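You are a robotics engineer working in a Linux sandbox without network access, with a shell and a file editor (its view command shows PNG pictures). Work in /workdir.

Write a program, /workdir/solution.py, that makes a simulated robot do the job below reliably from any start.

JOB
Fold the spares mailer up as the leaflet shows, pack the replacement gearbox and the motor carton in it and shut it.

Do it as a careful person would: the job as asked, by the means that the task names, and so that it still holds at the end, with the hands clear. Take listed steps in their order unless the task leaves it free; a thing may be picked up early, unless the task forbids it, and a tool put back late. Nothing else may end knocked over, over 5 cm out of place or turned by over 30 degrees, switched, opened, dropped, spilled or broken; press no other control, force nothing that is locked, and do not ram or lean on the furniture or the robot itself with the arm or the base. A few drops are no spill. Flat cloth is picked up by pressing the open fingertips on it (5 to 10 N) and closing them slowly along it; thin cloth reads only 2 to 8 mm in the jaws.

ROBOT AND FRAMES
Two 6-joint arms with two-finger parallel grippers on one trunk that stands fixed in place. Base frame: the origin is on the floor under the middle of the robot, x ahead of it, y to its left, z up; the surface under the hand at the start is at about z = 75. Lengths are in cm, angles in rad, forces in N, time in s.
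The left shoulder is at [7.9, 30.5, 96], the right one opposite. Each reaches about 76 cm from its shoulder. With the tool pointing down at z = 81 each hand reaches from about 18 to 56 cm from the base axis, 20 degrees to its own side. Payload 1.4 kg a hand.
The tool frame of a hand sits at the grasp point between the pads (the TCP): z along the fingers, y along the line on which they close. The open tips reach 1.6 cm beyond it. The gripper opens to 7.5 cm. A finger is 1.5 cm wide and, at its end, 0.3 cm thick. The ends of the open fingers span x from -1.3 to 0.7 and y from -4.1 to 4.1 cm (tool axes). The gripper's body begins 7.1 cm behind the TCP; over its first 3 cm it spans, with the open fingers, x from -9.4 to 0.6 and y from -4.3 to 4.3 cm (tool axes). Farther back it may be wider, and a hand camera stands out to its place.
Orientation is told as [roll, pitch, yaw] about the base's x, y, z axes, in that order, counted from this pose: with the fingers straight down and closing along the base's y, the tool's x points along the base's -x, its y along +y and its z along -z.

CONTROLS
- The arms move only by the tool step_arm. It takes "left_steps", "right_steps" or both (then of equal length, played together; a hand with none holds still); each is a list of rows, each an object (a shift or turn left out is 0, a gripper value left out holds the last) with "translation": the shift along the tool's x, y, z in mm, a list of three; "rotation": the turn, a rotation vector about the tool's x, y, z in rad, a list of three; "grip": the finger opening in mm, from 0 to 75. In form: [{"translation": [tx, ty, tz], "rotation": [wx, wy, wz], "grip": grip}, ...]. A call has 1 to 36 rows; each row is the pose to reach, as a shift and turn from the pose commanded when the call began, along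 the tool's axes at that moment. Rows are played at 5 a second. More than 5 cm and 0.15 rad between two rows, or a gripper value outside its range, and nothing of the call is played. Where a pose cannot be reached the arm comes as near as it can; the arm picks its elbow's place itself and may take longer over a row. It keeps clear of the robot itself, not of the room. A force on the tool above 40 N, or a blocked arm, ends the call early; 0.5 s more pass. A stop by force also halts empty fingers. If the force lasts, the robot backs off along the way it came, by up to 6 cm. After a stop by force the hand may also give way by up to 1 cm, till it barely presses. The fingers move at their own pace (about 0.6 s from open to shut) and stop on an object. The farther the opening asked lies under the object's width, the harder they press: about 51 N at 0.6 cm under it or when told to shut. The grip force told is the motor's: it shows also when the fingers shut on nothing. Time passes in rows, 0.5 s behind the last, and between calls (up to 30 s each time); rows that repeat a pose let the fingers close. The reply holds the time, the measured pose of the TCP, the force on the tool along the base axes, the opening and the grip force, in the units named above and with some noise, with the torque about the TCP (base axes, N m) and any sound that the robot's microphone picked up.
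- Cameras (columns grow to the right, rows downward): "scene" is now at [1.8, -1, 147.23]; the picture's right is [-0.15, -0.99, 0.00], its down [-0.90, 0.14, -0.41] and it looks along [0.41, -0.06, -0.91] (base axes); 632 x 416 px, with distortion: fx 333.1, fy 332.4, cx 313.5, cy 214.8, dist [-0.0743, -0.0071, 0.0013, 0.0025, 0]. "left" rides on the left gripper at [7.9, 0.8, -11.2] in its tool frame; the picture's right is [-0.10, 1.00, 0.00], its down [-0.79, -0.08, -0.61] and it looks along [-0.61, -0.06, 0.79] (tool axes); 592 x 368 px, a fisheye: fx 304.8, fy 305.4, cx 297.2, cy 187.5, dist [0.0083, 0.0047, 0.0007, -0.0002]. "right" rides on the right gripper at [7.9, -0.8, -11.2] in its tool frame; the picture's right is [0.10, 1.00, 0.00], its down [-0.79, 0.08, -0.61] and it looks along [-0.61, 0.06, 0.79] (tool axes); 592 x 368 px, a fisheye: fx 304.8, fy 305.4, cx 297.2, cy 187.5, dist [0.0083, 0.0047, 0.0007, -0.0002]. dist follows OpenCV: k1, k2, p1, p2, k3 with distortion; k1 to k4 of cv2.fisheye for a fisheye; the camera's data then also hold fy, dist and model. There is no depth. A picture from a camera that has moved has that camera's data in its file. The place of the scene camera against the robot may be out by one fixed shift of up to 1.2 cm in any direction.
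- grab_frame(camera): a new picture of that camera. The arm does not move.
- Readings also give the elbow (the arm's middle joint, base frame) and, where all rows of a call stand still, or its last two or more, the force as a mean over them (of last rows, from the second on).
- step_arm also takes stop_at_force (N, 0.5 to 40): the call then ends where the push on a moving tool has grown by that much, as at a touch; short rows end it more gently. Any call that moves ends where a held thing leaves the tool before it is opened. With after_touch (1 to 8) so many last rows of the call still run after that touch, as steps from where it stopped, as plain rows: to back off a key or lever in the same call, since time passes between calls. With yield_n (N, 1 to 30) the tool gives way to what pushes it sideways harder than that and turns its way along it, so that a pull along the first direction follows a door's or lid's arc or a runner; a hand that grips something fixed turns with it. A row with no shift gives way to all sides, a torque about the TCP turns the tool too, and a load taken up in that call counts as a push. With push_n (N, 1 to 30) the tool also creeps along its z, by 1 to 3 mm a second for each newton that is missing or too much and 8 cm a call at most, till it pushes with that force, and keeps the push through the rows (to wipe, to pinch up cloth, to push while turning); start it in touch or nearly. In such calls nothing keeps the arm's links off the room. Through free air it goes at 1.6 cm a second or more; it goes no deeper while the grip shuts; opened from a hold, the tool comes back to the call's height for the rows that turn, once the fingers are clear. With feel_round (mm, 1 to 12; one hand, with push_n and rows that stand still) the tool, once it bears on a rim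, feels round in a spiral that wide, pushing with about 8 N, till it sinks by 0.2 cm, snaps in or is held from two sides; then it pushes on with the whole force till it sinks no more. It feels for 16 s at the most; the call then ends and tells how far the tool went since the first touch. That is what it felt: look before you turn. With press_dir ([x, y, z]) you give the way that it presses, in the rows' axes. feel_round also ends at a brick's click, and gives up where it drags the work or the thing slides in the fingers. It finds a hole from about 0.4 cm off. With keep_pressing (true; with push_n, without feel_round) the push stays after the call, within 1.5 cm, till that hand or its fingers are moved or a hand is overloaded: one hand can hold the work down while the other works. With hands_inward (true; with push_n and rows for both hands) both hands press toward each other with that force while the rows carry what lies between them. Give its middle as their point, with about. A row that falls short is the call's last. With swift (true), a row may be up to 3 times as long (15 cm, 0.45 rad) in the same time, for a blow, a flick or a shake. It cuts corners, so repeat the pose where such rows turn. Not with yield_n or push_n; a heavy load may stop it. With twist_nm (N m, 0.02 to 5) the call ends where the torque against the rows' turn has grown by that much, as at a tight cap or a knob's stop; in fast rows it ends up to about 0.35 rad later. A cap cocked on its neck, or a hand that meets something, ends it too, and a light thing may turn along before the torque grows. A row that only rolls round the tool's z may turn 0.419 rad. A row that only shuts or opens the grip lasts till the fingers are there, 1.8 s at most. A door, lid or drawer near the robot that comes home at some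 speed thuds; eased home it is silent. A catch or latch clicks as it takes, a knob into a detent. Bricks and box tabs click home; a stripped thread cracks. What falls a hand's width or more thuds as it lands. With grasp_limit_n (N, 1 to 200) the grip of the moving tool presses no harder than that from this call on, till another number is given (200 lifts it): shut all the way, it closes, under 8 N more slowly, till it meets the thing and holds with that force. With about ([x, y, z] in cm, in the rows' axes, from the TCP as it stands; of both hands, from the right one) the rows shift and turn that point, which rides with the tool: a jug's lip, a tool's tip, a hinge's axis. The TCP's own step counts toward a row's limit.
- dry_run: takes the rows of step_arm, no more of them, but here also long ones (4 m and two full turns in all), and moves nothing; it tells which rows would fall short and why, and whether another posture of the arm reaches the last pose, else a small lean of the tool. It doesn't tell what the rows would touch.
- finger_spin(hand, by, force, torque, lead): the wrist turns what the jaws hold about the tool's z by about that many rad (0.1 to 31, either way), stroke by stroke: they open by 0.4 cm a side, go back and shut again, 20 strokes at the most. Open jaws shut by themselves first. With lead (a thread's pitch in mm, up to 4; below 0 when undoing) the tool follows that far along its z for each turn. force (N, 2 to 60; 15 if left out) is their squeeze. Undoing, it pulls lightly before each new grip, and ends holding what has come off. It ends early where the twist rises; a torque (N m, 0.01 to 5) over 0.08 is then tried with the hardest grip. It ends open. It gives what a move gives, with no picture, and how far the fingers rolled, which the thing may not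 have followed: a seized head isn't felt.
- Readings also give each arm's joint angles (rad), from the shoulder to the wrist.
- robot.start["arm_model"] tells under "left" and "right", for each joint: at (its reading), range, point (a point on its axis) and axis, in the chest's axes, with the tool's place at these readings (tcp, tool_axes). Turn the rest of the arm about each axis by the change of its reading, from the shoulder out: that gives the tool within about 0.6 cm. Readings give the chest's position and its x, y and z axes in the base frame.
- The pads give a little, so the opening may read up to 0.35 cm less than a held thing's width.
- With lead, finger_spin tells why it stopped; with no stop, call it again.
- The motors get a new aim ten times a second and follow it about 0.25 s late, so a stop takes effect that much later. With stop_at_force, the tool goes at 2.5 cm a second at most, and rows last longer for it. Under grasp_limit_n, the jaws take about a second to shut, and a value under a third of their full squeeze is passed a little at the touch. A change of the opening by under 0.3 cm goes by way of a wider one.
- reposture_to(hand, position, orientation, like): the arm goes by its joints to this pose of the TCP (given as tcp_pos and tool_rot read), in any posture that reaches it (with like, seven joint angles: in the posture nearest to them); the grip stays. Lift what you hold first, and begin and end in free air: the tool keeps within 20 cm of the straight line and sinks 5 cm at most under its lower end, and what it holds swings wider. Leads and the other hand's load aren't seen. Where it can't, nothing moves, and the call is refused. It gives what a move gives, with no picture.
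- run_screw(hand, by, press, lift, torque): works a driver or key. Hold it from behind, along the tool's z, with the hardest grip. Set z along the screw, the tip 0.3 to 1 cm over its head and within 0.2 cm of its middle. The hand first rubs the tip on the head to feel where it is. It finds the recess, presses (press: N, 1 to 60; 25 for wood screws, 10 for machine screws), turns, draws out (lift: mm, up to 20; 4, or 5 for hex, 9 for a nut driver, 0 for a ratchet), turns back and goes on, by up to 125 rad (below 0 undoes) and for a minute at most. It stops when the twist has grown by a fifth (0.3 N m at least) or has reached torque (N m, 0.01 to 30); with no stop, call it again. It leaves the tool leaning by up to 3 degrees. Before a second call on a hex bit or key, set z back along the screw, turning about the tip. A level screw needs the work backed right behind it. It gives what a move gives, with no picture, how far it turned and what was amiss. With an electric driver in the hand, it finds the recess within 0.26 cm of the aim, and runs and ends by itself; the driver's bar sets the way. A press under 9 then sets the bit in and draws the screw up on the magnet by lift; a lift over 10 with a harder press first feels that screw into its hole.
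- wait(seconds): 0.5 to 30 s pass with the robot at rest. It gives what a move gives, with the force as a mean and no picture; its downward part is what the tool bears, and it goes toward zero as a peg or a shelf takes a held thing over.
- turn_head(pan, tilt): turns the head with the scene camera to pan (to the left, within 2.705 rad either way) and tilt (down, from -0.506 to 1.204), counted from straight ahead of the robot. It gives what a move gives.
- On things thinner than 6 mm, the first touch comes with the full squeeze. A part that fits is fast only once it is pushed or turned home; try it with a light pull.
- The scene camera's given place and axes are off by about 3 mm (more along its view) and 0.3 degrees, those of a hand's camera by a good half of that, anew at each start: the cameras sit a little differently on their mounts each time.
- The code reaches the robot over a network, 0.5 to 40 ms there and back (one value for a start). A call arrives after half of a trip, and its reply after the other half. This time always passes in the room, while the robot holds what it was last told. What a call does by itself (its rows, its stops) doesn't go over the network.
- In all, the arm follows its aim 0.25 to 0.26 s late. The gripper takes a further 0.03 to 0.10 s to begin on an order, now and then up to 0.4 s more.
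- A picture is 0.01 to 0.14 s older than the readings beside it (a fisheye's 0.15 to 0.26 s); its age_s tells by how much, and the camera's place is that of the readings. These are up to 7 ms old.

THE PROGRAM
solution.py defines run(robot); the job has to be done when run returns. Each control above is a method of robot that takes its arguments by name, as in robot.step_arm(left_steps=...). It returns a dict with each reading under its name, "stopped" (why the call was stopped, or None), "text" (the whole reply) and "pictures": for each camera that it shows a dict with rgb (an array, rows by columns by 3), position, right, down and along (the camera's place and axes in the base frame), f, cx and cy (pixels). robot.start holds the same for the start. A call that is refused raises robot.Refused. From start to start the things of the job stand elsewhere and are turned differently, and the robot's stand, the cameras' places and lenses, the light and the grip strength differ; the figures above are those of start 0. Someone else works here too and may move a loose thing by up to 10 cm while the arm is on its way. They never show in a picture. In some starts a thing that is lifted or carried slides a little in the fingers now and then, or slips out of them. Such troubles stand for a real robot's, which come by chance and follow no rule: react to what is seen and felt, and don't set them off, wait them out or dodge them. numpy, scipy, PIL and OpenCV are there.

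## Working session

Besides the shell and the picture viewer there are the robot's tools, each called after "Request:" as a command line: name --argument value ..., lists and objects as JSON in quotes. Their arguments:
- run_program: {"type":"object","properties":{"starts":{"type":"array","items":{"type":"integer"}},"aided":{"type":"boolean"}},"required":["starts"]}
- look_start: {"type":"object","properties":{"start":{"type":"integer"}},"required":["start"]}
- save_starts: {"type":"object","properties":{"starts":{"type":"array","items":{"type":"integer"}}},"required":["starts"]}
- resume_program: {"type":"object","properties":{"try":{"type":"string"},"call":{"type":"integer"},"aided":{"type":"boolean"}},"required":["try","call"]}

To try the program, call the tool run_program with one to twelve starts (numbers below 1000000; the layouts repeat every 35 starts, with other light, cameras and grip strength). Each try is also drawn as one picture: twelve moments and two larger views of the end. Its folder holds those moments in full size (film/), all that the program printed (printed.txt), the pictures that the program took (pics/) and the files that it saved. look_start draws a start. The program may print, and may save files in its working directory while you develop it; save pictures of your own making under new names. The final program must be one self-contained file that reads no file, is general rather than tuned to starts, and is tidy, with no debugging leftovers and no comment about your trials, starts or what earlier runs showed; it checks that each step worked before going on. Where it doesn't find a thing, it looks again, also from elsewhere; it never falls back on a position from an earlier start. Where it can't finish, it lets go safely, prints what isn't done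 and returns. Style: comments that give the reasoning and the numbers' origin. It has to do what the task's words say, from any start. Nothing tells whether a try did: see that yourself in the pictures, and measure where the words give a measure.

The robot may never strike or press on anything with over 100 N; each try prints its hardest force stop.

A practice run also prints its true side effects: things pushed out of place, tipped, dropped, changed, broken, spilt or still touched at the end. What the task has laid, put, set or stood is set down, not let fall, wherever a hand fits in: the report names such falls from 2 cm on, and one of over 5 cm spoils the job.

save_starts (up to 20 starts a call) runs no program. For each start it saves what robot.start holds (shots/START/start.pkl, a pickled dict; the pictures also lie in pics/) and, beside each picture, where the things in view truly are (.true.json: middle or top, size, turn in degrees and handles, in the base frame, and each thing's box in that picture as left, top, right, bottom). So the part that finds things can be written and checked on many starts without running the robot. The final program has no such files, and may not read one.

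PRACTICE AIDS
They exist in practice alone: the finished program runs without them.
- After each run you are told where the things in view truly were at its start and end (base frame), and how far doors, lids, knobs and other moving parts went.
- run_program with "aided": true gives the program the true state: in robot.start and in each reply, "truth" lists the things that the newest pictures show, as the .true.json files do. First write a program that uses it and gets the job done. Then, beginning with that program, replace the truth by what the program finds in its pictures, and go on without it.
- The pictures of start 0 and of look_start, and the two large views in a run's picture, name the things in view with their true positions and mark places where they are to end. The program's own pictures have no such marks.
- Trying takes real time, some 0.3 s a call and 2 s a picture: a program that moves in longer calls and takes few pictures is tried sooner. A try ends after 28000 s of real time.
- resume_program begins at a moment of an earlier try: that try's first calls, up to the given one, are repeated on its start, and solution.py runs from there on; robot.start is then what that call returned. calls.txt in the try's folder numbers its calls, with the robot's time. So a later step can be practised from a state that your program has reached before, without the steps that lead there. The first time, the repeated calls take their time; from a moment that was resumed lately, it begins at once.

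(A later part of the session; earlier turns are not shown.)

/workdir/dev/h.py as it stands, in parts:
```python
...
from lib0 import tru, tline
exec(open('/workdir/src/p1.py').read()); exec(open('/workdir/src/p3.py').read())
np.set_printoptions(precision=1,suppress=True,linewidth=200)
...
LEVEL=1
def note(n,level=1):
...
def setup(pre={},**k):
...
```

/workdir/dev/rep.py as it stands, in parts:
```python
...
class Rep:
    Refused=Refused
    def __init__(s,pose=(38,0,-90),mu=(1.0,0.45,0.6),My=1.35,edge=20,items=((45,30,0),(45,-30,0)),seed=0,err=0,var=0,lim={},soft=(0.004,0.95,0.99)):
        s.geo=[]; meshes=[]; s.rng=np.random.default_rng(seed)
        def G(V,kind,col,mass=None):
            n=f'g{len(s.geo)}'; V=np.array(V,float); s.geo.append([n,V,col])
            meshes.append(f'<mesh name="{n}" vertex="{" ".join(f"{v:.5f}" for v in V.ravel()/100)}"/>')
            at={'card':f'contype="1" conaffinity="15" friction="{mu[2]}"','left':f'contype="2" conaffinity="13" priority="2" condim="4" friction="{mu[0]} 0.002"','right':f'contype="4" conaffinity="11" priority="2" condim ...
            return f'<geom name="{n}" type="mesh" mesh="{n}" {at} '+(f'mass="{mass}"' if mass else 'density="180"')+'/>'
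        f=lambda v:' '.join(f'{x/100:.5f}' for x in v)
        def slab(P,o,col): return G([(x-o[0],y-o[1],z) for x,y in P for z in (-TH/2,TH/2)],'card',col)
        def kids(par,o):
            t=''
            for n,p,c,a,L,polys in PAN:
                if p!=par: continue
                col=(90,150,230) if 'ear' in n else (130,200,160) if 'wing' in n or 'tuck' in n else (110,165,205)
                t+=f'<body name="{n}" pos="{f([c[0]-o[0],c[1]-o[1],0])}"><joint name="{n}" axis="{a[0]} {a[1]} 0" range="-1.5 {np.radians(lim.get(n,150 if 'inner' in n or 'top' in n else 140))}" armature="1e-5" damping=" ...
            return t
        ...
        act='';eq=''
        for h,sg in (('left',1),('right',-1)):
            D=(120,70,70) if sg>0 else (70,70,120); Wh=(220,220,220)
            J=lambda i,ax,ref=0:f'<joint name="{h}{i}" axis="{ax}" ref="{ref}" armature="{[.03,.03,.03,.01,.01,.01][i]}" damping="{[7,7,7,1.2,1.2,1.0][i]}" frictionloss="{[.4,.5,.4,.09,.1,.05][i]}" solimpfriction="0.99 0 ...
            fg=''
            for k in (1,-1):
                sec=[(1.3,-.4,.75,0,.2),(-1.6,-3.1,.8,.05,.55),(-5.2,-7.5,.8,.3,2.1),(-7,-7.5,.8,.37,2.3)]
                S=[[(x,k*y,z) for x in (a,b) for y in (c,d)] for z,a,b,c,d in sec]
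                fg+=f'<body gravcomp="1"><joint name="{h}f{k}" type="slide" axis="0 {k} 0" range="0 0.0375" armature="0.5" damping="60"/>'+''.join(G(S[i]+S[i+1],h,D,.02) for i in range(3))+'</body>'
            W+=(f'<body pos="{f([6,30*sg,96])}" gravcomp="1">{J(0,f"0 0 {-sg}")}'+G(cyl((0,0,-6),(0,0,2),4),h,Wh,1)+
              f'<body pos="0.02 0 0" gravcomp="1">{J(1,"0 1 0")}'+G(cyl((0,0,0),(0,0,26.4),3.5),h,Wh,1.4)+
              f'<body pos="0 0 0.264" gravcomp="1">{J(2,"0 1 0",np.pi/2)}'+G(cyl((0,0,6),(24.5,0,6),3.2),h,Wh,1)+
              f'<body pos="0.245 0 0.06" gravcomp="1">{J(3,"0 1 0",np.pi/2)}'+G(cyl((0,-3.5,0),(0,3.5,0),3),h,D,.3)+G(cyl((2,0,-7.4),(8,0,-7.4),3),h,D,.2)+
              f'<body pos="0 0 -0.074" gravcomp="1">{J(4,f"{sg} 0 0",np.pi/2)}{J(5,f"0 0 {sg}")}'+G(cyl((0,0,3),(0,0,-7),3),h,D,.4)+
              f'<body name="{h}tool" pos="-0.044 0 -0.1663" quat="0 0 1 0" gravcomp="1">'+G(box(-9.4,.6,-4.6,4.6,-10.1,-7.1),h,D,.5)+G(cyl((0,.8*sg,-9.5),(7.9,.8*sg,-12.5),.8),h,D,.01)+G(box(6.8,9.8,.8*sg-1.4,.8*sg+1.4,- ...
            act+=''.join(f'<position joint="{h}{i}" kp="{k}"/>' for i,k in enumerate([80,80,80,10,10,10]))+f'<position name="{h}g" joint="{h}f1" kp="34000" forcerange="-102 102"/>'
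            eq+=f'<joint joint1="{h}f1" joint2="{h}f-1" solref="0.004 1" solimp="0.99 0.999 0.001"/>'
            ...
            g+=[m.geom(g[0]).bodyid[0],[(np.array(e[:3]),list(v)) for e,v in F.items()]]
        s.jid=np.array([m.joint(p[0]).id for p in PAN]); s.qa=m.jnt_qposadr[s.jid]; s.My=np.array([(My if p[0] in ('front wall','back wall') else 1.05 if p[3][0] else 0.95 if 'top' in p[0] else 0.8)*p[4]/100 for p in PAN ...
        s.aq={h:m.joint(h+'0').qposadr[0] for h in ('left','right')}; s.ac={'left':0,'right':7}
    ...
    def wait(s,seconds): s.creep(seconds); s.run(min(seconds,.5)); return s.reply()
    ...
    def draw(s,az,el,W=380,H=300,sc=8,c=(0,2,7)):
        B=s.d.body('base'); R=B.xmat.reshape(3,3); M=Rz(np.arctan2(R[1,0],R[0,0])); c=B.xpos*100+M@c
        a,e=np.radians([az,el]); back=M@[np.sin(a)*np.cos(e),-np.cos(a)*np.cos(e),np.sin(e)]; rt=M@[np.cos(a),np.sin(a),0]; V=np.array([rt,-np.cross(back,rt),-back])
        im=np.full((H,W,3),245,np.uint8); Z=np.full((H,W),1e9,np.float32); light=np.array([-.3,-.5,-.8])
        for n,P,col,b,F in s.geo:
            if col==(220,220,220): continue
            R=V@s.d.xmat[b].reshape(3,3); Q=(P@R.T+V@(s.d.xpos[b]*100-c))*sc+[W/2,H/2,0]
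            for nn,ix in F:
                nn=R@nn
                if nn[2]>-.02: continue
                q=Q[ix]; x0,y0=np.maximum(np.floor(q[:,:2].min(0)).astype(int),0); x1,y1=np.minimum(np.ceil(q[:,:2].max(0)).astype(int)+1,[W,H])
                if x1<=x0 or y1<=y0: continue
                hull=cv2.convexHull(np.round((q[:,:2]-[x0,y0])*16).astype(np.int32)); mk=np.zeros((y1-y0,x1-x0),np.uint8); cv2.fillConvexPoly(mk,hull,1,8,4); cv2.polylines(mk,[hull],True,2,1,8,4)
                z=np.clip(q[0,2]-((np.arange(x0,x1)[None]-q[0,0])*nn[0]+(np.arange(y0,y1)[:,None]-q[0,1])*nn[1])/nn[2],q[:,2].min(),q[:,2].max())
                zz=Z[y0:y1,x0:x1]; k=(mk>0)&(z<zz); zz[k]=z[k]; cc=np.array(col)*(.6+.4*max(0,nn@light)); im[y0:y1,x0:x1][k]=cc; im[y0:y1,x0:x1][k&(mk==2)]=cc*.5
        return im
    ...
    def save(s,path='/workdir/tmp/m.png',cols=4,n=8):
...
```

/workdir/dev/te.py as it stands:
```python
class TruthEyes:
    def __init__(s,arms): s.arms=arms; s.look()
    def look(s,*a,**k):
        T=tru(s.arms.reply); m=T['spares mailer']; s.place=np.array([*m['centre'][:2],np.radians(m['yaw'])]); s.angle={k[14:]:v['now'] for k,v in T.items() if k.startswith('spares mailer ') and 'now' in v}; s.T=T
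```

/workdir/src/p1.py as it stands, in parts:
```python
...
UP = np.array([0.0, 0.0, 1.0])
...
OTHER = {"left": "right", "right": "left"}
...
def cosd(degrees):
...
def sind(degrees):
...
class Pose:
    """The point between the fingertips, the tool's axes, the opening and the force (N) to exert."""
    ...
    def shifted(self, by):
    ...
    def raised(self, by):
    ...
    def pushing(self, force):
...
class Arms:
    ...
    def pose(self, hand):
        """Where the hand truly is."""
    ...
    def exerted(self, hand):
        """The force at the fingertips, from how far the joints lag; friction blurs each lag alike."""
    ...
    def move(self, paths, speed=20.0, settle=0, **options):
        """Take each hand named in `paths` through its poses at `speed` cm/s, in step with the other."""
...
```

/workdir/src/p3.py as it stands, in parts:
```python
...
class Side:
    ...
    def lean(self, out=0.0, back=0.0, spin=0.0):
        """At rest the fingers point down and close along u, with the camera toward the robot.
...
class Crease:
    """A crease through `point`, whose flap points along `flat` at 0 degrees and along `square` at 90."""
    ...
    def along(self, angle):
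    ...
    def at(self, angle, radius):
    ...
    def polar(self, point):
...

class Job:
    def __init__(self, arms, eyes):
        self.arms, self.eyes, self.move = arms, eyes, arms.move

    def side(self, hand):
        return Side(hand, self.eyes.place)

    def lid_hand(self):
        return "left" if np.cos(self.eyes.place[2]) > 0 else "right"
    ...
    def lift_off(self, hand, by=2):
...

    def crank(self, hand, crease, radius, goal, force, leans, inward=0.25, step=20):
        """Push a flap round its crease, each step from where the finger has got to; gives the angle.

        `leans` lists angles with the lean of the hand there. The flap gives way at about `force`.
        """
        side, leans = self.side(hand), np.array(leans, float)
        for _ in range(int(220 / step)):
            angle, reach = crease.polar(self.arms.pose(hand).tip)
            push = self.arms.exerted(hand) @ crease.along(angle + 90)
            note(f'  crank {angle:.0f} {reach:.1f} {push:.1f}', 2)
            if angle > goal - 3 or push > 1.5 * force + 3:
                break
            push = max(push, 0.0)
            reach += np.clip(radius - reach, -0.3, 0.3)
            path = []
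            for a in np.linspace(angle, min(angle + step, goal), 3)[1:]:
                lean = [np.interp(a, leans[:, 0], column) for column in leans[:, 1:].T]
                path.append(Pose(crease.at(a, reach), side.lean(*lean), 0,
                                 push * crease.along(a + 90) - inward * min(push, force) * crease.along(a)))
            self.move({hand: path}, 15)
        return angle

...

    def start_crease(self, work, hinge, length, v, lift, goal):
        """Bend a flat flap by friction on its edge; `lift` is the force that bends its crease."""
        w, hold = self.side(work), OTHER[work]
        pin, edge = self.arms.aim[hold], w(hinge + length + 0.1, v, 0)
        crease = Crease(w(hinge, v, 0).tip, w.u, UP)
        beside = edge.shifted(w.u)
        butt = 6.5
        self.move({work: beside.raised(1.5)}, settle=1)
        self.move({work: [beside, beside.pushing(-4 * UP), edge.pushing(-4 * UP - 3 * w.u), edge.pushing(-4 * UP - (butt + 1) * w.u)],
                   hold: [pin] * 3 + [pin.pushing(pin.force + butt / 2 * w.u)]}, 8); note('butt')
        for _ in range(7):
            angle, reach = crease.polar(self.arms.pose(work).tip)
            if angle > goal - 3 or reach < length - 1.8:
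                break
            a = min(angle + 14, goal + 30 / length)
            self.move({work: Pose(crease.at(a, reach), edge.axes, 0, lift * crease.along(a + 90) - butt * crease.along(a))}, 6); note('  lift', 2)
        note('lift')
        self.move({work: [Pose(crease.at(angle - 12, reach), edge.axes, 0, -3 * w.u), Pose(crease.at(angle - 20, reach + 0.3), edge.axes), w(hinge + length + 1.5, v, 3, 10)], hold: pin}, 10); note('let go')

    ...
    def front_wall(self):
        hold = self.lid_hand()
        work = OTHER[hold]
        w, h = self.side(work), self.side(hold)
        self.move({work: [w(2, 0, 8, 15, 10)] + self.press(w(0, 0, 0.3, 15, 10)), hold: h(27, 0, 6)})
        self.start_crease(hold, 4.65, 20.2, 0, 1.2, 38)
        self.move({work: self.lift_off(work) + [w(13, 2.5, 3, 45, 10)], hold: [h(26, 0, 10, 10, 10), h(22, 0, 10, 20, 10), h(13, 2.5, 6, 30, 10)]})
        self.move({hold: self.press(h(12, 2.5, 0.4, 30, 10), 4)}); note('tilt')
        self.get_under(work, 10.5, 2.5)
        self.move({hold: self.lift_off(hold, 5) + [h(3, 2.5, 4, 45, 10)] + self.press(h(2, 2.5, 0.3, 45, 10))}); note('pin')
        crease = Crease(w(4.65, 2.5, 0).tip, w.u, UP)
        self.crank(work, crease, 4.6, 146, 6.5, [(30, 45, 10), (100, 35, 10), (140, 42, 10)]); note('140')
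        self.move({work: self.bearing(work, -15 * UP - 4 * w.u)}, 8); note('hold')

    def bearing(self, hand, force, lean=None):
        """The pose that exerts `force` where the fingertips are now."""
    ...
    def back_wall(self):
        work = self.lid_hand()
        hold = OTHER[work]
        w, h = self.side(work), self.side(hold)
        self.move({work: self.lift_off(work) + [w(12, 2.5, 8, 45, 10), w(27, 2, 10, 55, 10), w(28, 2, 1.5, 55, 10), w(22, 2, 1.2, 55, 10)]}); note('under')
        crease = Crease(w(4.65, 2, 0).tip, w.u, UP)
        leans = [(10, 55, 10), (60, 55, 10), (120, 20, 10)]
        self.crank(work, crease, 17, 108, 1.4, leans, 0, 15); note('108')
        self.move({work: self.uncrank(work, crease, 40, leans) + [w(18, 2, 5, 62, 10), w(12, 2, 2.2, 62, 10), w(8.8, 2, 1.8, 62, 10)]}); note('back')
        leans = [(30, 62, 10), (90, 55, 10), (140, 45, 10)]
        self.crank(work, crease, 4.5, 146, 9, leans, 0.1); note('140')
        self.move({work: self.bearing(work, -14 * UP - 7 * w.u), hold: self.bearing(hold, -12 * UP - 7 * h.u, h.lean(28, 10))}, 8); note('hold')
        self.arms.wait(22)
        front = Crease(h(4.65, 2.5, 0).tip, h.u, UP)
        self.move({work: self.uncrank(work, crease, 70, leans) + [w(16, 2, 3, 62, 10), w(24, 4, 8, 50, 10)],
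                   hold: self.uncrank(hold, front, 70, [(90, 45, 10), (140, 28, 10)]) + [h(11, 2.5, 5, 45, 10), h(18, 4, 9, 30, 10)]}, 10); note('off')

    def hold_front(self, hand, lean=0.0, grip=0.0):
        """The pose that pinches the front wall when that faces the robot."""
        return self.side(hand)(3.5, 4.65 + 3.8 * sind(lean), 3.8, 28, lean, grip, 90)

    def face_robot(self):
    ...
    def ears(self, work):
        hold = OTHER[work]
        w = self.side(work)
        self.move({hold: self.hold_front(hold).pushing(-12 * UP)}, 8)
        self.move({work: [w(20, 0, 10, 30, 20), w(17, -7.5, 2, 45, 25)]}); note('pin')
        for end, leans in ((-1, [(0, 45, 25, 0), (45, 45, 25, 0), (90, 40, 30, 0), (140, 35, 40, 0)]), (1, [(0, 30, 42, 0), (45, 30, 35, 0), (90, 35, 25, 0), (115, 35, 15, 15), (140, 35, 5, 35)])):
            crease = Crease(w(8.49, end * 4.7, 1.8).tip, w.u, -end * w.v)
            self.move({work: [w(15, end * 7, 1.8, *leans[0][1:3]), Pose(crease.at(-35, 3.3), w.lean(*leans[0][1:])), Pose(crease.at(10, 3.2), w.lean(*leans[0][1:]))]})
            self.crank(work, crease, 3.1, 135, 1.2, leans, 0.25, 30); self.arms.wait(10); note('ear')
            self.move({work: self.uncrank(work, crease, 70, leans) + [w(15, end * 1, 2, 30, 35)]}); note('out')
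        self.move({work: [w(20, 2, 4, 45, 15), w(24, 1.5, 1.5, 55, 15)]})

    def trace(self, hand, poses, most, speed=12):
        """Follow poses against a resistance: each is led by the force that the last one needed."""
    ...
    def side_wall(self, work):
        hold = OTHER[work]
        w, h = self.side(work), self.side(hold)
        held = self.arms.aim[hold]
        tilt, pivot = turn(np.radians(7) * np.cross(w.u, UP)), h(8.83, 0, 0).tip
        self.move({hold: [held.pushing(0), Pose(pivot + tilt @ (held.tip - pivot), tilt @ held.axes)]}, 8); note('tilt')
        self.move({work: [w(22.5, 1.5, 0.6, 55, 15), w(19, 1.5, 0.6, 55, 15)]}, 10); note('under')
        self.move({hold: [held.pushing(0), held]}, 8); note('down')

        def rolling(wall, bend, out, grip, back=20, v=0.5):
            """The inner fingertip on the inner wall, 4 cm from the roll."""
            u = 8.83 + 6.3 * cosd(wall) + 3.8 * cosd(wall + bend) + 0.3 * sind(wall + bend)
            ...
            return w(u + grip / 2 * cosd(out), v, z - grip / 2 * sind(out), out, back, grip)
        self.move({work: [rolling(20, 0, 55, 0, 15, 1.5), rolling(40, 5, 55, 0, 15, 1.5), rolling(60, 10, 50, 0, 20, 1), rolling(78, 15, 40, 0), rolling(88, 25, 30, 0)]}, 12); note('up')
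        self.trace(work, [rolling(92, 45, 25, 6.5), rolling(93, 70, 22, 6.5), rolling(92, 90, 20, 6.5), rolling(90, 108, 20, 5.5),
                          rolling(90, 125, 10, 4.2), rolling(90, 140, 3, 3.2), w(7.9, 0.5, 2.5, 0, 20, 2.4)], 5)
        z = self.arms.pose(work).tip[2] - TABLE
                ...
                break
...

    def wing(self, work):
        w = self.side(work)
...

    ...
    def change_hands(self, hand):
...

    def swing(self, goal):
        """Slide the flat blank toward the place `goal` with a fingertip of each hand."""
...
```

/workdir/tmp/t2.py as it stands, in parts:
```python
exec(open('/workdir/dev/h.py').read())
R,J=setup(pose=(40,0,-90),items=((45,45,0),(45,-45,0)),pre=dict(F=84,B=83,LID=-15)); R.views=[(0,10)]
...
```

View /workdir/tmp/m.png

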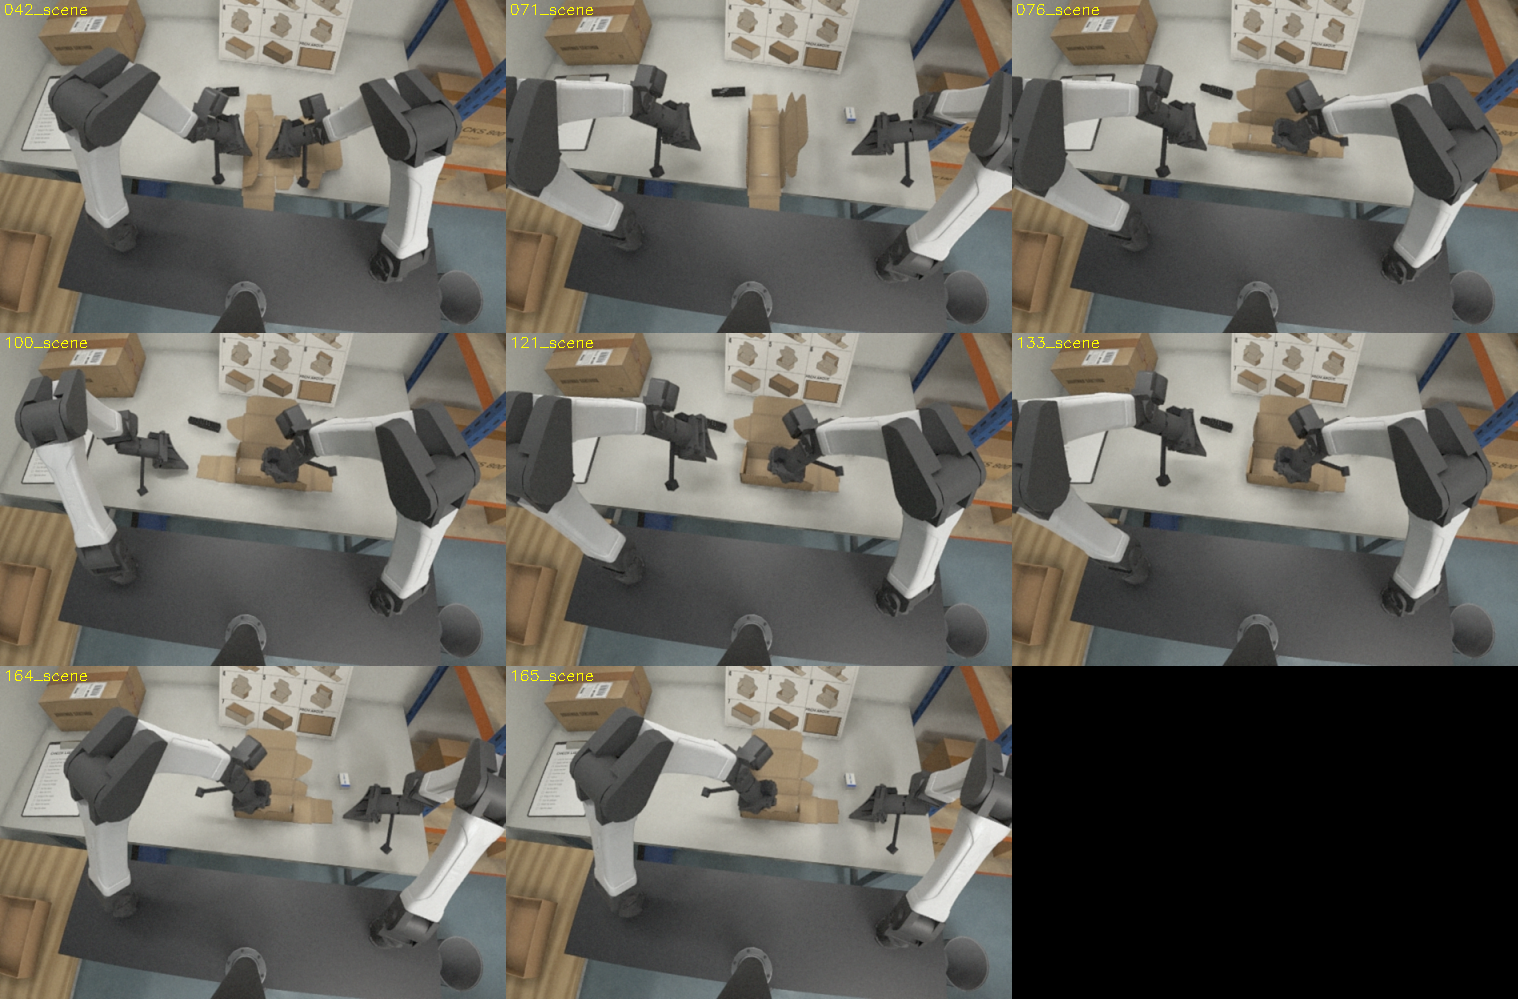

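```bash
cd /workdir && python3 - <<'E'
import re
s=open('src/p3.py').read()
s=s.replace("""            push = max(push, 0.0)
            reach += np.clip(radius - reach, -0.3, 0.3)
""","""            push = np.clip(push, 0.4 * force, 1.4 * force)
            reach += np.clip(1.5 * (radius - reach), -0.9, 0.9)
""")
s=s.replace("[(30, 45, 10), (100, 35, 10), (140, 42, 10)]); note('140')","[(30, 45, 10), (140, 48, 10)], 0.1); note('140')")
s=s.replace("self.bearing(work, -15 * UP - 4 * w.u)","self.bearing(work, -14 * UP - 5.5 * w.u)")
s=s.replace("self.crank(work, crease, 4.5, 146, 9, leans, 0.1)","self.crank(work, crease, 4.7, 146, 7.5, leans, 0)")
s=s.replace("self.bearing(work, -14 * UP - 7 * w.u), hold: self.bearing(hold, -12 * UP - 7 * h.u, h.lean(28, 10))","self.bearing(work, -15 * UP - 9 * w.u), hold: self.bearing(hold, -8 * UP - 6 * h.u)")
s=s.replace("[(90, 45, 10), (140, 28, 10)]","[(90, 48, 10)]")
s=s.replace("(-1, [(0, 45, 25, 0), (45, 45, 25, 0), (90, 40, 30, 0), (140, 35, 40, 0)])","(-1, [(0, 45, 25, 0), (45, 45, 25, 0), (90, 45, 25, -20), (135, 42, 30, -38)])")
s=s.replace("w(8.49, end * 4.7, 1.8)","w(8.49, end * 4.7, 1.6)")
s=s.replace("def rolling(wall, bend, out, grip, back=20, v=0.5)","def rolling(wall, bend, out, grip, back=30, v=0.3)")
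a=s.index('        self.trace(work, [rolling(92, 45'); b=s.index('    def wing')
s=s[:a]+s[a:b].replace(', 0, 20, ',', 0, 30, ').replace(', 0.5, ',', 0.3, ')+s[b:]
open('src/p3.py','w').write(s)
s=open('dev/rep.py').read()
s=s.replace("lim.get(n,150 if 'inner' in n or 'top' in n else 140)","lim.get(n,143 if n in ('front wall','back wall') else 170)")
s=s.replace("""+''.join(G(S[i]+S[i+1],h,D,.02) for i in range(3))+'</body>'""","""+''.join(G(S[i]+S[i+1],h,D,.02) for i in range(3))+G([(x,k*y,z) for z,xs in ((1.2,(-.35,.7)),(-1.6,(-2,.7))) for x in xs for y in (-.02,.1)],h,D,.001).replace(f'friction="{mu[0]}','friction="1.1')+'</body>'""").replace("mu=(1.0,0.45,0.6)","mu=(0.5,0.45,0.5)")
open('dev/rep.py','w').write(s)
E
cat > tmp/t.py <<'E'
exec(open('/workdir/dev/h.py').read())
R,J=setup(pose=(37.6,1.5,-173),items=((45,45,0),(45,-45,0))); R.views=[(90,10)]
J.front_wall(); J.eyes.look(); J.back_wall(); J.eyes.look(); hold=J.face_robot(); J.eyes.look()
R.film=[]; R.views=[(0,60),(90,0)]
for s in (OTHER[hold],hold):
    ONLY=[s]; J.ears(s); J.eyes.look(); J.side_wall(s); J.eyes.look()
    if s!=hold: J.change_hands(s); J.eyes.look()
E
time python3 tmp/t.py 2>&1 | sed -e 's/ [lr][fb]e=-[01]//g' -e 's/w0.00//g' | cut -c1-170 | grep -v -e under -e slack -e open -e tilt:
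```

```text
6.9 butt: L[0.2 0.1 0.4]F[ -3.8  -0.3 -16.1] R[25.1 -0.1  0. ]F[-7.5  0.  -4. ] | M[37.6, 1.5, 75.12] -173.0 tilt0   
10.7 lift: L[0.2 0.1 0.4]F[ -3.7  -0.3 -16. ] R[18.9 -0.1 12.1]F[-3.6  0.  -0.8] | M[37.6, 1.51, 75.12] -173.0 tilt0 B=3 LID=49 T=8  
12.7 let go: L[0.2 0.1 0.4]F[ -0.4  -0.3 -16. ] R[26.5  0.   3.2]F[-0.6 -0.2 -1.1] | M[37.6, 1.51, 75.12] -173.0 tilt0 LID=19  
20.9 pin: L[9.6 2.6 0.2]F[-1.5 -0.1 -0.3] R[2.1 2.4 0.5]F[ -1.4  -0.2 -16.2] | M[37.66, 1.36, 75.25] -172.8 tilt1 F=11 B=2 LID=20  
29.7 140: L[1.2 2.8 2.8]F[ -8.8  -0.7 -10.7] R[2.2 2.4 0.4]F[ -1.5  -0.2 -16.3] | M[37.63, 1.24, 75.12] -172.6 tilt0 F=143 LID=19 lfe=-2 rfe=-2  
30.7 hold: L[1.1 2.8 2.8]F[ -5.5  -0.3 -13.9] R[2.2 2.4 0.4]F[ -1.6  -0.3 -16.4] | M[37.61, 1.18, 75.13] -172.7 tilt0 F=143 LID=19 lfe=-2 rfe=-2  
39.9 108: L[1.4 2.9 2.7]F[ -4.2  -0.1 -12.9] R[-0.6  2.  16.3]F[ 0.4  0.  -0.6] | M[37.49, 0.91, 75.13] -173.4 tilt0 F=143 B=8 LID=34 lfe=-2 rfe=-2  
43.1 back: L[2.1 3.  2.7]F[-10.3  -0.6 -17.4] R[8.7 1.  3.6]F[-3.5 -0.5 -4. ] | M[37.41, 1.79, 75.13] -170.6 tilt0 F=143 T=112 lfe=-2 rfe=-2  
47.3 140: L[1.9 3.1 2.7]F[ -7.9  -0.5 -15.6] R[0.8 2.5 2.3]F[-1.  -0.2 -1.5] | M[37.34, 1.46, 75.13] -171.1 tilt0 F=143 B=8 LID=13 T=67 lfe=-2 rfe=-2  
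48.5 hold: L[1.7 3.2 2.7]F[-5.4 -0.3 -7.4] R[1.  3.9 0.4]F[-4.2  0.3 -8.1] | M[37.33, 1.3, 75.13] -171.2 tilt0 F=143 B=8 LID=13 T=66 lfe=-2 rfe=-2  
53.0 off: L[17.7  4.1  8.9]F[2.3 0.2 2.3] R[23.8  3.9  7.9]F[1.7 0.7 1. ] | M[42.02, -9.25, 75.76] -179.0 tilt8 F=86 B=8 LID=12 T=63  
58.0 pinch: L[27.7 10.2  8.9]F[1.7 0.4 1.8] R[-5.2  3.6  3.9]F[ 0.1 -0.4 -0.8]w0.23 | M[42.14, -8.93, 75.68] -179.1 tilt6 F=78 B=7 LID=13 T=64  
62.0 turned: L[27.8 10.2  8.9]F[1.4 0.3 1.5] R[-5.9  5.5  3.9]F[-0.1  0.1 -0.3]w0.23 | M[41.34, 0.17, 75.69] -90.3 tilt5 F=79 B=7 LID=13 T=65 lo=1 ro=-1  
64.8 pin: L[17.  -7.2  1.8]F[-0.2 -0.2  0.8] | M[40.69, -0.04, 75.13] -90.2 tilt0 F=91 B=8 LID=13 T=65  
69.7 ear: L[ 6.  -3.4  2.6]F[-1.6 -1.4 -1.4] | M[40.67, -0.04, 75.14] -90.1 tilt0 F=91 B=8 LID=13 T=65  
72.1 out: L[14.8 -0.8  1.8]F[1.1 0.1 1.1] | M[40.69, -0.06, 75.14] -90.2 tilt0 F=91 B=8 LID=13 T=65  
80.2 ear: L[6.6 2.3 1.6]F[-1.6  1.7 -0.5] | M[40.79, -0.31, 75.14] -90.0 tilt0 F=91 B=8 LID=13 T=65 lfe=124  
82.8 out: L[14.8  1.2  1.8]F[1.5 0.7 2.1] | M[40.84, -0.35, 75.14] -90.3 tilt0 F=91 B=8 LID=13 T=65 lfe=74  
88.4 down: L[19.1  1.6  0.5]F[-0.3 -0.4 -0.2] | M[40.71, -0.36, 75.14] -90.5 tilt0 F=91 B=8 LID=13 T=65 lfe=73 rbe=0 lo=8 lt=4 li=4  
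90.8 up: L[ 7.8  0.3 10. ]F[ 0.2 -0.2 -0.7] | M[40.79, -0.42, 75.14] -90.4 tilt0 F=91 B=8 LID=13 T=65 lfe=73 lo=2 lt=14 li=15  
97.0 close: L[8.4 0.3 2.6]F[-0.1  0.4  0.9]w0.95 | M[40.82, -0.46, 75.14] -90.5 tilt0 F=91 B=8 LID=13 T=65 lfe=86 lo=2 lt=14 li=15  
98.8 down: L[9.  1.1 1.3]F[-0.2  0.3 -3.4]w0.90 | M[40.75, -0.43, 75.13] -90.2 tilt0 F=91 B=8 LID=13 T=65 lfe=79 lo=2 lt=14 li=15  
100.6 down: L[9.1 1.2 0.8]F[ 0.5  1.8 -5.6]w0.90 | M[40.56, -0.36, 75.12] -89.5 tilt0 F=91 B=8 LID=13 T=65 lfe=78 lo=2 lt=14 li=15  
102.4 down: L[9.2 1.3 0.6]F[  0.9   2.4 -10.4]w0.90 | M[40.5, -0.34, 75.12] -89.4 tilt0 F=91 B=7 LID=13 T=65 lfe=77 lt=14 li=15  
107.2 off: L[17.   2.7 10.1]F[-0.4  0.5  0.1]w3.50 | M[40.63, -0.45, 75.14] -90.4 tilt0 F=91 B=8 LID=13 T=65 lfe=74 lo=2 lt=14 li=15  
114.8 pinch: L[3.7 5.2 3.8]F[-0.2 -0.5 -0.8]w0.24 | M[40.41, 0.11, 75.63] -88.2 tilt6 F=80 B=7 LID=13 T=65 lfe=72 lo=2 lt=14 li=15  
117.4 pin: R[16.9 -7.2  1.8]F[-0.2 -0.2  0.8] | M[39.91, 0.53, 75.13] -88.1 tilt0 F=91 B=8 LID=13 T=65 lfe=72 lo=2 lt=14 li=15  
122.3 ear: R[ 6.  -3.4  2.6]F[-1.5 -1.4 -1.4] | M[39.86, 0.55, 75.13] -88.4 tilt0 F=91 B=8 LID=13 T=65 lfe=71 lo=2 lt=14 li=15  
124.7 out: R[14.8 -0.8  1.9]F[1.3 0.2 1.3] | M[39.84, 0.56, 75.13] -88.4 tilt0 F=91 B=8 LID=13 T=65 lfe=71 lo=2 lt=14 li=15  
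132.8 ear: R[6.6 2.5 1.6]F[-1.9  1.5 -0.8] | M[39.66, 0.93, 75.13] -88.4 tilt0 F=91 B=8 LID=13 T=65 lfe=71 rfe=116 lo=2 lt=14 li=15  
135.4 out: R[14.8  1.2  1.8]F[1.5 0.7 2.2] | M[39.63, 0.94, 75.13] -88.4 tilt0 F=91 B=8 LID=13 T=65 lfe=71 rfe=69 lo=2 lt=14 li=15  
141.0 down: R[19.1  1.6  0.5]F[-0.3 -0.4 -0.2] | M[39.83, 1.05, 75.13] -88.1 tilt0 F=91 B=8 LID=13 T=65 lfe=70 rfe=68 lbe=1 lo=2 ro=8 lt=14 rt=3 li=15 ri=4  
143.4 up: R[ 7.8  0.3 10. ]F[ 0.2 -0.2 -0.7] | M[39.84, 1.08, 75.13] -88.3 tilt0 F=91 B=8 LID=13 T=65 lfe=70 rfe=68 lo=2 lt=14 rt=13 li=15 ri=16  
149.6 close: R[8.4 0.4 2.6]F[-0.1  0.5  1.1]w0.95 | M[39.8, 1.09, 75.13] -88.2 tilt0 F=91 B=8 LID=13 T=65 lfe=70 rfe=85 lo=2 lt=14 rt=14 li=15 ri=15  
151.4 down: R[9.  1.  1.4]F[-0.2  0.5 -3.3]w0.90 | M[39.69, 1.07, 75.13] -88.4 tilt0 F=91 B=8 LID=13 T=65 lfe=70 rfe=78 lo=2 lt=14 rt=14 li=15 ri=15  
153.2 down: R[9.1 1.1 0.8]F[ 0.6  2.2 -5.1]w0.91 | M[39.37, 0.99, 75.12] -88.9 tilt0 F=92 B=8 LID=13 T=65 lfe=70 rfe=77 lo=2 lt=14 rt=14 li=15 ri=15  
154.8 down: R[9.2 1.2 0.6]F[ 1.   2.7 -9.8]w0.91 | M[39.26, 0.96, 75.12] -89.1 tilt0 F=92 B=8 LID=13 T=65 lfe=70 rfe=76 lo=2 lt=14 rt=14 li=15 ri=15  
159.6 off: R[17.   2.7 10.2]F[-0.4  0.5  0.1]w3.50 | M[39.28, 1.02, 75.13] -88.5 tilt0 F=92 B=8 LID=13 T=65 lfe=70 rfe=68 lo=2 lt=14 rt=14 li=15 ri=15  
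real	0m53.356s
user	0m52.823s
sys	0m0.113s
```

```bash
cd /workdir && python3 - <<'E'
s=open('src/p3.py').read()
a=s.index('    def crank('); b=s.index('    def start_crease')
s=s[:a]+'''    def crank(self, hand, crease, way, force, inward=0.0, step=20):
        """Push a flap round its crease, each step from where the finger has got to; gives the angle.

        `way` lists angles up to the goal, each with the finger's radius and the hand's lean there.
        The flap gives way at about `force`.
        """
        side, goal = self.side(hand), way[-1][0]
        for _ in range(int(240 / step)):
            angle, reach = crease.polar(self.arms.pose(hand).tip)
            push = self.arms.exerted(hand) @ crease.along(angle + 90)
            note(f'  crank {angle:.0f} {reach:.1f} {push:.1f}', 2)
            if angle > goal - 3 or push > 1.5 * force + 3:
                break
            push = np.clip(push, 0.4 * force, 1.4 * force)
            path = []
            for a in np.linspace(angle, min(angle + step, goal), 3)[1:]:
                radius, *lean = between(way, a)
                path.append(Pose(crease.at(a, reach + np.clip(1.5 * (radius - reach), -0.9, 0.9)), side.lean(*lean), 0,
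                                 push * crease.along(a + 90) - inward * min(push, force) * crease.along(a)))
            self.move({hand: path}, 15)
        return angle

    def uncrank(self, hand, crease, way, rest):
        """The poses that let a flap spring back to `rest` behind the finger."""
        angle, reach = crease.polar(self.arms.pose(hand).tip)
        return [Pose(crease.at(a, reach), self.side(hand).lean(*between(way, a)[1:]))
                for a in np.linspace(angle, rest, 6)[1:]]

'''+s[b:]
s=s.replace('''class Job:''','''def between(table, value):
    """The rest of a table's row where its first column has `value`."""
    table = np.array(table, float)
    return [np.interp(value, table[:, 0], column) for column in table[:, 1:].T]


class Job:''')
s=s.replace("self.crank(work, crease, 4.6, 146, 6.5, [(30, 45, 10), (140, 48, 10)], 0.1)","self.crank(work, crease, [(30, 4.6, 45, 10), (146, 4.6, 48, 10)], 6.5, 0.1)")
s=s.replace("""leans = [(10, 55, 10), (60, 55, 10), (120, 20, 10)]
        self.crank(work, crease, 17, 108, 1.4, leans, 0, 15)""","""leans = [(20, 17.3, 55, 10), (60, 15.5, 60, 10), (105, 15, 35, 10)]
        self.crank(work, crease, leans, 1.4, 0, 18)""")
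s=s.replace("""leans = [(30, 62, 10), (90, 55, 10), (140, 45, 10)]
        self.crank(work, crease, 4.7, 146, 7.5, leans, 0)""","""leans = [(30, 4.8, 62, 10), (90, 4.8, 60, 10), (146, 4.7, 45, 10)]
        self.crank(work, crease, leans, 7.5)""")
s=s.replace("crease, 40, leans)","crease, leans, 40)").replace("crease, 70, leans)","crease, leans, 70)").replace("front, 70, [(90, 48, 10)])","front, [(90, 0, 48, 10)], 70)")
a=s.index('        for end, leans in ((-1'); b=s.index('            self.move({work: self.uncrank(work, crease, leans, 70) + [w(15')
s=s[:a]+'''        for end, leans in ((-1, [(45, 3.2, 45, 25, 0), (90, 3.2, 45, 25, -20), (136, 3.1, 42, 30, -38)]),
                           (1, [(0, 3.1, 30, 42, 0), (45, 3.1, 30, 35, 0), (90, 3.1, 35, 25, 0), (115, 3.1, 35, 15, 15), (141, 3.1, 35, 5, 35)])):
            crease = Crease(w(8.49, end * 4.75, 1.7).tip, w.u, -end * w.v)
            self.move({work: [w(15, end * 7, 1.8, *leans[0][2:4]), Pose(crease.at(-35, 3.3), w.lean(*leans[0][2:])), Pose(crease.at(10, 3.2), w.lean(*leans[0][2:]))]})
            self.crank(work, crease, leans, 1.6 if end < 0 else 2.2, 0.25, 30); self.arms.wait(10); note('ear')
'''+s[b:]
s=s.replace("def hold_front(self, hand, lean=0.0","def hold_front(self, hand, lean=3.0")
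open('src/p3.py','w').write(s)
s=open('dev/rep.py').read()
s=s.replace("mu=(0.5,0.45,0.5)","mu=(0.6,0.45,0.5)").replace("else 1.05 if","else 1.15 if")
open('dev/rep.py','w').write(s)
E
cat > dev/f.sh <<'E'
#!/bin/bash
sed -E -e 's/ [a-zA-Z]+=-?[012]\b//g' -e 's/w0.00//g' -e 's/ tilt0//' -e 's/, 75\.[12][0-9]?\]/]/' -e 's/  +/ /g' -e 's/\[ /[/g' -e 's/ \]/]/g' | cut -c1-${1:-200}
E
chmod +x dev/f.sh
time python3 tmp/t.py 2>&1 | dev/f.sh | grep -e 140: -e 108: -e off: -e ear: -e out: -e up: -e close: -e rror
```

```text
30.5 140: L[1.5 2.8 2.7]F[-12.1 -0.9 -13.1] R[2.2 2.4 0.4]F[-1.8 -0.3 -16.5] | M[37.59, 1.39] -172.5 F=143 LID=18 
39.9 108: L[1.6 2.9 2.6]F[-4.4 -0.1 -13.] R[1. 1.9 14.7]F[-1.4 -0. -1.4] | M[37.46, 1.09] -173.3 F=143 B=61 LID=65 T=4 
48.1 140: L[1.6 3.1 2.5]F[-4.2 -0.2 -12.9] R[1.9 2. 3.]F[-11.2 -0.8 -10.4] | M[37.29, 0.92] -174.4 F=143 B=140 LID=-17 
53.4 off: L[17.7 4.2 8.9]F[2.3 0.2 2.3] R[23.8 4. 7.9]F[1.7 0.7 1.] | M[37.43, 1.53] -172.8 F=87 B=82 LID=-4 
69.9 ear: L[6.2 -3.2 2.5]F[-1.9 -1.7 -1.1] | M[41.93, 0.03] -92.5 F=87 B=74 LID=-4 lbe=133 
72.1 out: L[14.8 -0.8 1.8]F[1.1 0.1 1.1] | M[41.87, 0.06] -92.1 F=87 B=80 LID=-4 lbe=80 
78.6 ear: L[6.2 3. 1.9]F[-2.4 2.3 -1.6] | M[41.68, 0.1] -90.8 F=87 B=80 LID=-4 lfe=157 lbe=78 
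81.0 out: L[14.8 1.2 1.8]F[1.5 0.6 2.] | M[41.76, 0.03] -91.6 F=87 B=80 LID=-4 lfe=95 lbe=78 
89.0 up: L[8.4 0.3 9.6]F[-0.5 0. -0.2] | M[41.95, 0.1] -92.0 F=87 B=79 LID=-4 lfe=93 lbe=90 lo=91 lt=8 li=8 
95.2 close: L[8.6 0.2 2.7]F[-0.2 1. 1.7]w0.97 | M[41.84, 0.11] -91.5 tilt1 F=88 B=81 LID=-4 lfe=90 lbe=89 lo=90 lt=89 li=91 sound: a click 
98.8 off: L[17. 2.9 10.]F[-0.2 0.5 0.4]w3.50 | M[41.82, 0.1] -91.5 F=87 B=82 LID=-4 lfe=90 lbe=88 lo=89 lt=89 li=89 
114.5 ear: R[6.4 -3.3 2.3]F[-3.2 -2.4 -1.6] | M[41.94, 0.57] -87.0 F=87 B=82 LID=-4 lfe=88 rfe=3 lbe=88 rbe=133 lo=88 lt=89 li=89 
116.7 out: R[14.8 -0.8 1.8]F[1.1 0.1 1.1] | M[41.79, 0.5] -88.0 F=87 B=82 LID=-4 lfe=88 lbe=88 rbe=79 lo=88 lt=89 li=89 
123.2 ear: R[6. 3. 1.9]F[-1.9 2.3 -1.3] | M[41.65, 0.58] -88.5 F=87 B=82 LID=-6 lfe=88 rfe=157 lbe=88 rbe=78 lo=89 lt=89 li=89 rw=-3 
125.8 out: R[14.8 1.2 1.8]F[1.5 0.6 2.] | M[41.67, 0.64] -88.0 F=87 B=82 LID=-4 lfe=88 rfe=95 lbe=88 rbe=78 lo=88 lt=89 li=89 
133.8 up: R[8.4 0.1 9.8]F[-0.7 -0. -0.5] | M[41.77, 0.23] -87.8 F=87 B=82 LID=-3 lfe=88 rfe=94 lbe=88 rbe=90 lo=88 ro=91 lt=89 rt=10 li=89 ri=10 
140.2 close: R[8.6 0.3 2.8]F[-0.5 0.6 1.1]w0.97 | M[41.75, 0.49] -87.9 tilt2 F=89 B=82 LID=-4 lfe=88 rfe=90 lbe=88 rbe=89 lo=89 ro=90 lt=89 rt=89 li=89 ri=91 sound: a click 
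143.8 off: R[17. 2.9 10.]F[-0.2 0.5 0.4]w3.50 | M[41.67, 0.5] -88.1 tilt1 F=88 B=82 LID=-3 lfe=88 rfe=88 lbe=88 rbe=88 lo=88 ro=89 lt=89 rt=89 li=89 ri=89 
real	0m43.202s
user	0m43.076s
sys	0m0.111s
```

```bash
cd /workdir && python3 - <<'E'
s=open('src/p3.py').read()
s=s.replace("(141, 3.1, 35, 5, 35)","(135, 3.1, 35, 5, 35)")
b=s.index('    def swing(self, goal):')
s=s[:b]+'''    def lower_lid(self):
        rear = self.lid_hand()
        fore = OTHER[rear]
        a, b = self.side(rear), self.side(fore)
        lid = Crease(a(4.65, 1, 5.85).tip, a.u, UP)
        stop = b(5.2, 2, 4, 55, 10)
        self.move({rear: [a(14, 1, 12, 45, 10), a(9, 1, 9.5, 55, 10)], fore: [b(12, 2, 8, 45, 10), b(7, 2, 4, 55, 10)]})
        self.move({rear: Pose(lid.at(70, 5), a.lean(55, 10)), fore: stop}, 10); note('behind')
        self.move({rear: Pose(lid.at(100, 5), a.lean(55, 10), 0, -1.5 * a.u), fore: stop.shifted(-0.4 * b.u).pushing(-2 * b.u)}, 10); note('up')
        self.crank(rear, lid, [(100, 5, 55, 10), (150, 5, 30, 10)], 3.3, 0.3); note('150')
        self.move({fore: [stop, b(13, 2, 4, 55, 10), b(14, 0, 9, 40, 10)]})
        self.crank(rear, lid, [(150, 5, 30, 10), (178, 5, 25, 10)], 3.3, 0.2); note('178')

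    def tuck(self):
        rear = self.lid_hand()
        fore = OTHER[rear]
        a, b = self.side(rear), self.side(fore)

        def on_flap(lid, bend, out, force, radius=3.4):
            along, normal = cosd(lid - bend) * b.u + sind(lid - bend) * UP, -sind(lid - bend) * b.u + cosd(lid - bend) * UP
            return b(-4.65 + 8.97 * cosd(lid), 1, 5.95 + 8.97 * sind(lid), out, 10).shifted(radius * along + 0.3 * normal).pushing(-force * normal)
        self.move({fore: on_flap(0, 0, 30, 0).raised(2.5), rear: self.bearing(rear, -7 * UP)}); note('over')
        for lid, bend, out in ((0, 10, 30), (2, 35, 40), (5, 60, 50), (10, 82, 55)):
            self.move({fore: on_flap(lid, bend, out, 5), rear: self.arms.aim[rear].pushing(-6 * UP - 3 * sind(bend) * a.u)}, 8); note('bend')
        back = a(4.9, 1, 4.8, 45, 10)
        self.move({rear: [self.bearing(rear, -4 * UP - 3 * a.u)]}, 8); note('ease')
        for lid, bend, out in ((22, 97, 55), (34, 106, 55), (44, 112, 55), (43, 122, 50), (33, 118, 45), (27, 112, 45)):
            self.move({fore: on_flap(lid, bend, out, 4.5), rear: a(4.65 - 4.5 * cosd(lid) + 0.3 * sind(lid), 1, 6.2 + 4.5 * sind(lid), 35, 10).pushing(-2 * UP - 2.5 * a.u)}, 6); note('lift')
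        self.move({fore: [b(5.5, 1, 7.2, 50, 10), b(7, 2, 6, 55, 10), b(5.2, 2, 4.3, 55, 10).pushing(-2 * b.u)]}, 8); note('backing')
        self.crank(rear, Crease(a(4.65, 1, 5.85).tip, a.u, UP), [(150, 5, 35, 10), (180, 5, 25, 10)], 6, 0.1); note('shut')
        self.move({fore: b(12, 2, 6, 50, 10)})
        self.move({rear: self.lift_off(rear, 5)}); note('off')

'''+s[b:]
open('src/p3.py','w').write(s)
E
cat > tmp/t3.py <<'E'
exec(open('/workdir/dev/h.py').read())
R,J=setup(pose=(40,0,0),items=((45,45,0),(45,-45,0)),pre=dict(F=(86,89),B=(84,89),LID=-4,lfe=(85,89),rfe=(85,89),lbe=(80,89),rbe=(80,89),lo=(48,90),ro=(48,90),lt=(48,90),rt=(48,90),li=(55,90),ri=(55,90),lw=84,rw=84)); R.views=[(90,5)]
J.lower_lid(); J.tuck(); R.save(n=16)
E
python3 - <<'E'
s=open('/workdir/dev/rep.py').read()
s=s.replace("if col==(220,220,220): continue","if col==(220,220,220) or any(k in s.m.body(b).name for k in getattr(s,'hide',())): continue")
open('/workdir/dev/rep.py','w').write(s)
E
sed -i "s/R.views=\[(90,5)\]/R.views=[(90,3,380,260,12,(0,0,7))]; R.hide=['right ']/" tmp/t3.py
time python3 tmp/t3.py 2>&1 | sed -E 's/ [lr]([fb]e|[oti])=[0-9]+//g'| dev/f.sh 
```

```text
3.5 behind: L[6.5 1.4 10.3]F[-0.5 -0.7 -0.4] R[5.3 2.2 4.2]F[-2. -0.7 -1.4] | M[40.0, 0.0] -0.0 F=89 B=89 LID=-4 lw=84 rw=84 
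4.3 up: L[3.8 1.2 11.1]F[-3.2 -0.9 -1.8] R[4.9 2.2 4.3]F[-4. -0.7 -1.6] | M[40.08, 0.21, 75.44] -0.8 tilt4 F=91 B=91 LID=5 lw=84 rw=84 
6.7 150: L[0.7 1.3 8.1]F[-2.2 -0.2 -4.7] R[4.8 2.2 4.2]F[-2.9 -0.5 -1.] | M[40.08, 0.08] -0.8 F=91 B=91 LID=64 lw=88 rw=88 
17.9 178: L[-0.3 1.7 6.3]F[-0.4 -1.3 -6.9] R[14. -0.1 9.]F[0.4 0.2 -0.] | M[39.69, -0.42] -0.4 F=91 B=91 LID=88 lw=90 rw=90 
18.7 over: L[-0.3 1.7 6.3]F[-0. -0.5 -7.5] R[7.6 1.1 8.7]F[1. 0.1 0.4] | M[39.63, -0.39] -0.4 F=91 B=91 LID=88 lw=90 rw=90 
19.7 bend: L[-0.2 1.8 6.3]F[-0.7 -0.4 -6.5] R[8. 1.7 5.6]F[-2.4 -1.1 -6.4] | M[39.51, -0.35] -0.4 F=91 B=91 LID=88 T=14 lw=90 rw=90 
20.5 bend: L[-0.2 2. 6.4]F[-2.1 -0.5 -6.8] R[7.5 1.8 4.6]F[-4.8 -1.4 -5.6] | M[39.42, -0.18] -0.2 F=92 B=91 LID=87 T=33 lw=90 rw=90 
21.3 bend: L[-0.3 2. 6.4]F[-2.7 -0.6 -6.7] R[6.7 1.8 4.]F[-7. -1.7 -4.] | M[39.38, 0.08] 0.0 F=92 B=92 LID=87 T=49 lw=90 rw=90 
21.9 bend: L[-0.2 1.9 6.5]F[-3.5 -0.5 -7.] R[6.1 1.6 3.9]F[-8.9 -1.8 -2.3] | M[39.42, 0.57] 0.8 F=92 B=92 LID=87 T=53 lw=90 rw=90 
22.5 ease: L[-0.3 2. 6.5]F[-3.1 -0.4 -4.4] R[5.7 1.5 4.4]F[-6.8 -1.2 -2.7] | M[39.41, 1.14] 1.8 F=91 B=91 LID=87 T=46 lw=90 rw=90 
23.5 lift: L[0.1 1.4 7.4]F[0.1 0. 1.] R[4.1 1.4 6.4]F[-0.3 0.2 -0.8] | M[39.47, 2.82] 1.9 F=91 B=91 LID=82 T=29 lw=90 rw=90 
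24.3 lift: L[0.4 1.2 8.4]F[1. 0.6 1.4] R[3.4 1.4 8.2]F[-0.2 0.1 -1.3] | M[39.48, 3.38] 1.6 F=91 B=91 LID=73 T=28 lw=89 rw=89 
25.1 lift: L[0.9 1.1 9.]F[1. 0.6 1.3] R[2.8 1.5 9.2]F[-0.2 0.1 -1.2] | M[39.49, 3.64] 1.3 F=91 B=91 LID=68 T=27 lw=89 rw=89 
25.7 lift: L[0.9 1.1 9.1]F[0.6 0.4 0.8] R[1.8 1.4 9.4]F[0.8 0. -0.6] | M[39.5, 3.76] 1.2 F=91 B=91 LID=68 T=24 lw=89 rw=89 
26.3 lift: L[0.7 1.2 8.7]F[-1.6 -0.2 -1.6] R[2. 1.3 8.9]F[-0. -0.3 -1.8] | M[39.5, 3.76] 1.2 F=91 B=91 LID=71 T=25 lw=89 rw=89 
26.9 lift: L[0.5 1.2 8.3]F[-1.6 -0.3 -1.7] R[2.2 1.3 8.3]F[-0.4 -0.6 -1.4] | M[39.5, 3.76] 1.2 tilt1 F=91 B=91 LID=74 T=25 lw=89 rw=89 
28.5 backing: L[0.4 1.2 8.3]F[-1.2 -0.2 -1.4] R[5. 2.1 4.8]F[-2.5 -0.6 -1.] | M[40.28, 5.92, 77.19] -4.9 tilt27 F=91 B=91 LID=74 T=29 lw=89 rw=89 
34.9 shut: L[-0.6 1.5 6.1]F[1.2 -0.8 -8.5] R[4.9 2.1 4.8]F[-1.6 -0.3 -0.7] | M[39.94, 5.51, 78.2] -4.4 tilt42 F=91 B=91 LID=88 T=20 lw=90 rw=90 
36.9 off: L[-0.6 1.1 10.9]F[1.2 0. 0.6] R[11.8 2.1 5.9]F[1.7 0.3 0.6] | M[40.39, 7.08, 77.48] -3.9 tilt31 F=91 B=91 LID=53 T=22 lw=88 rw=88 
real	0m8.898s
user	0m8.896s
sys	0m0.063s
```

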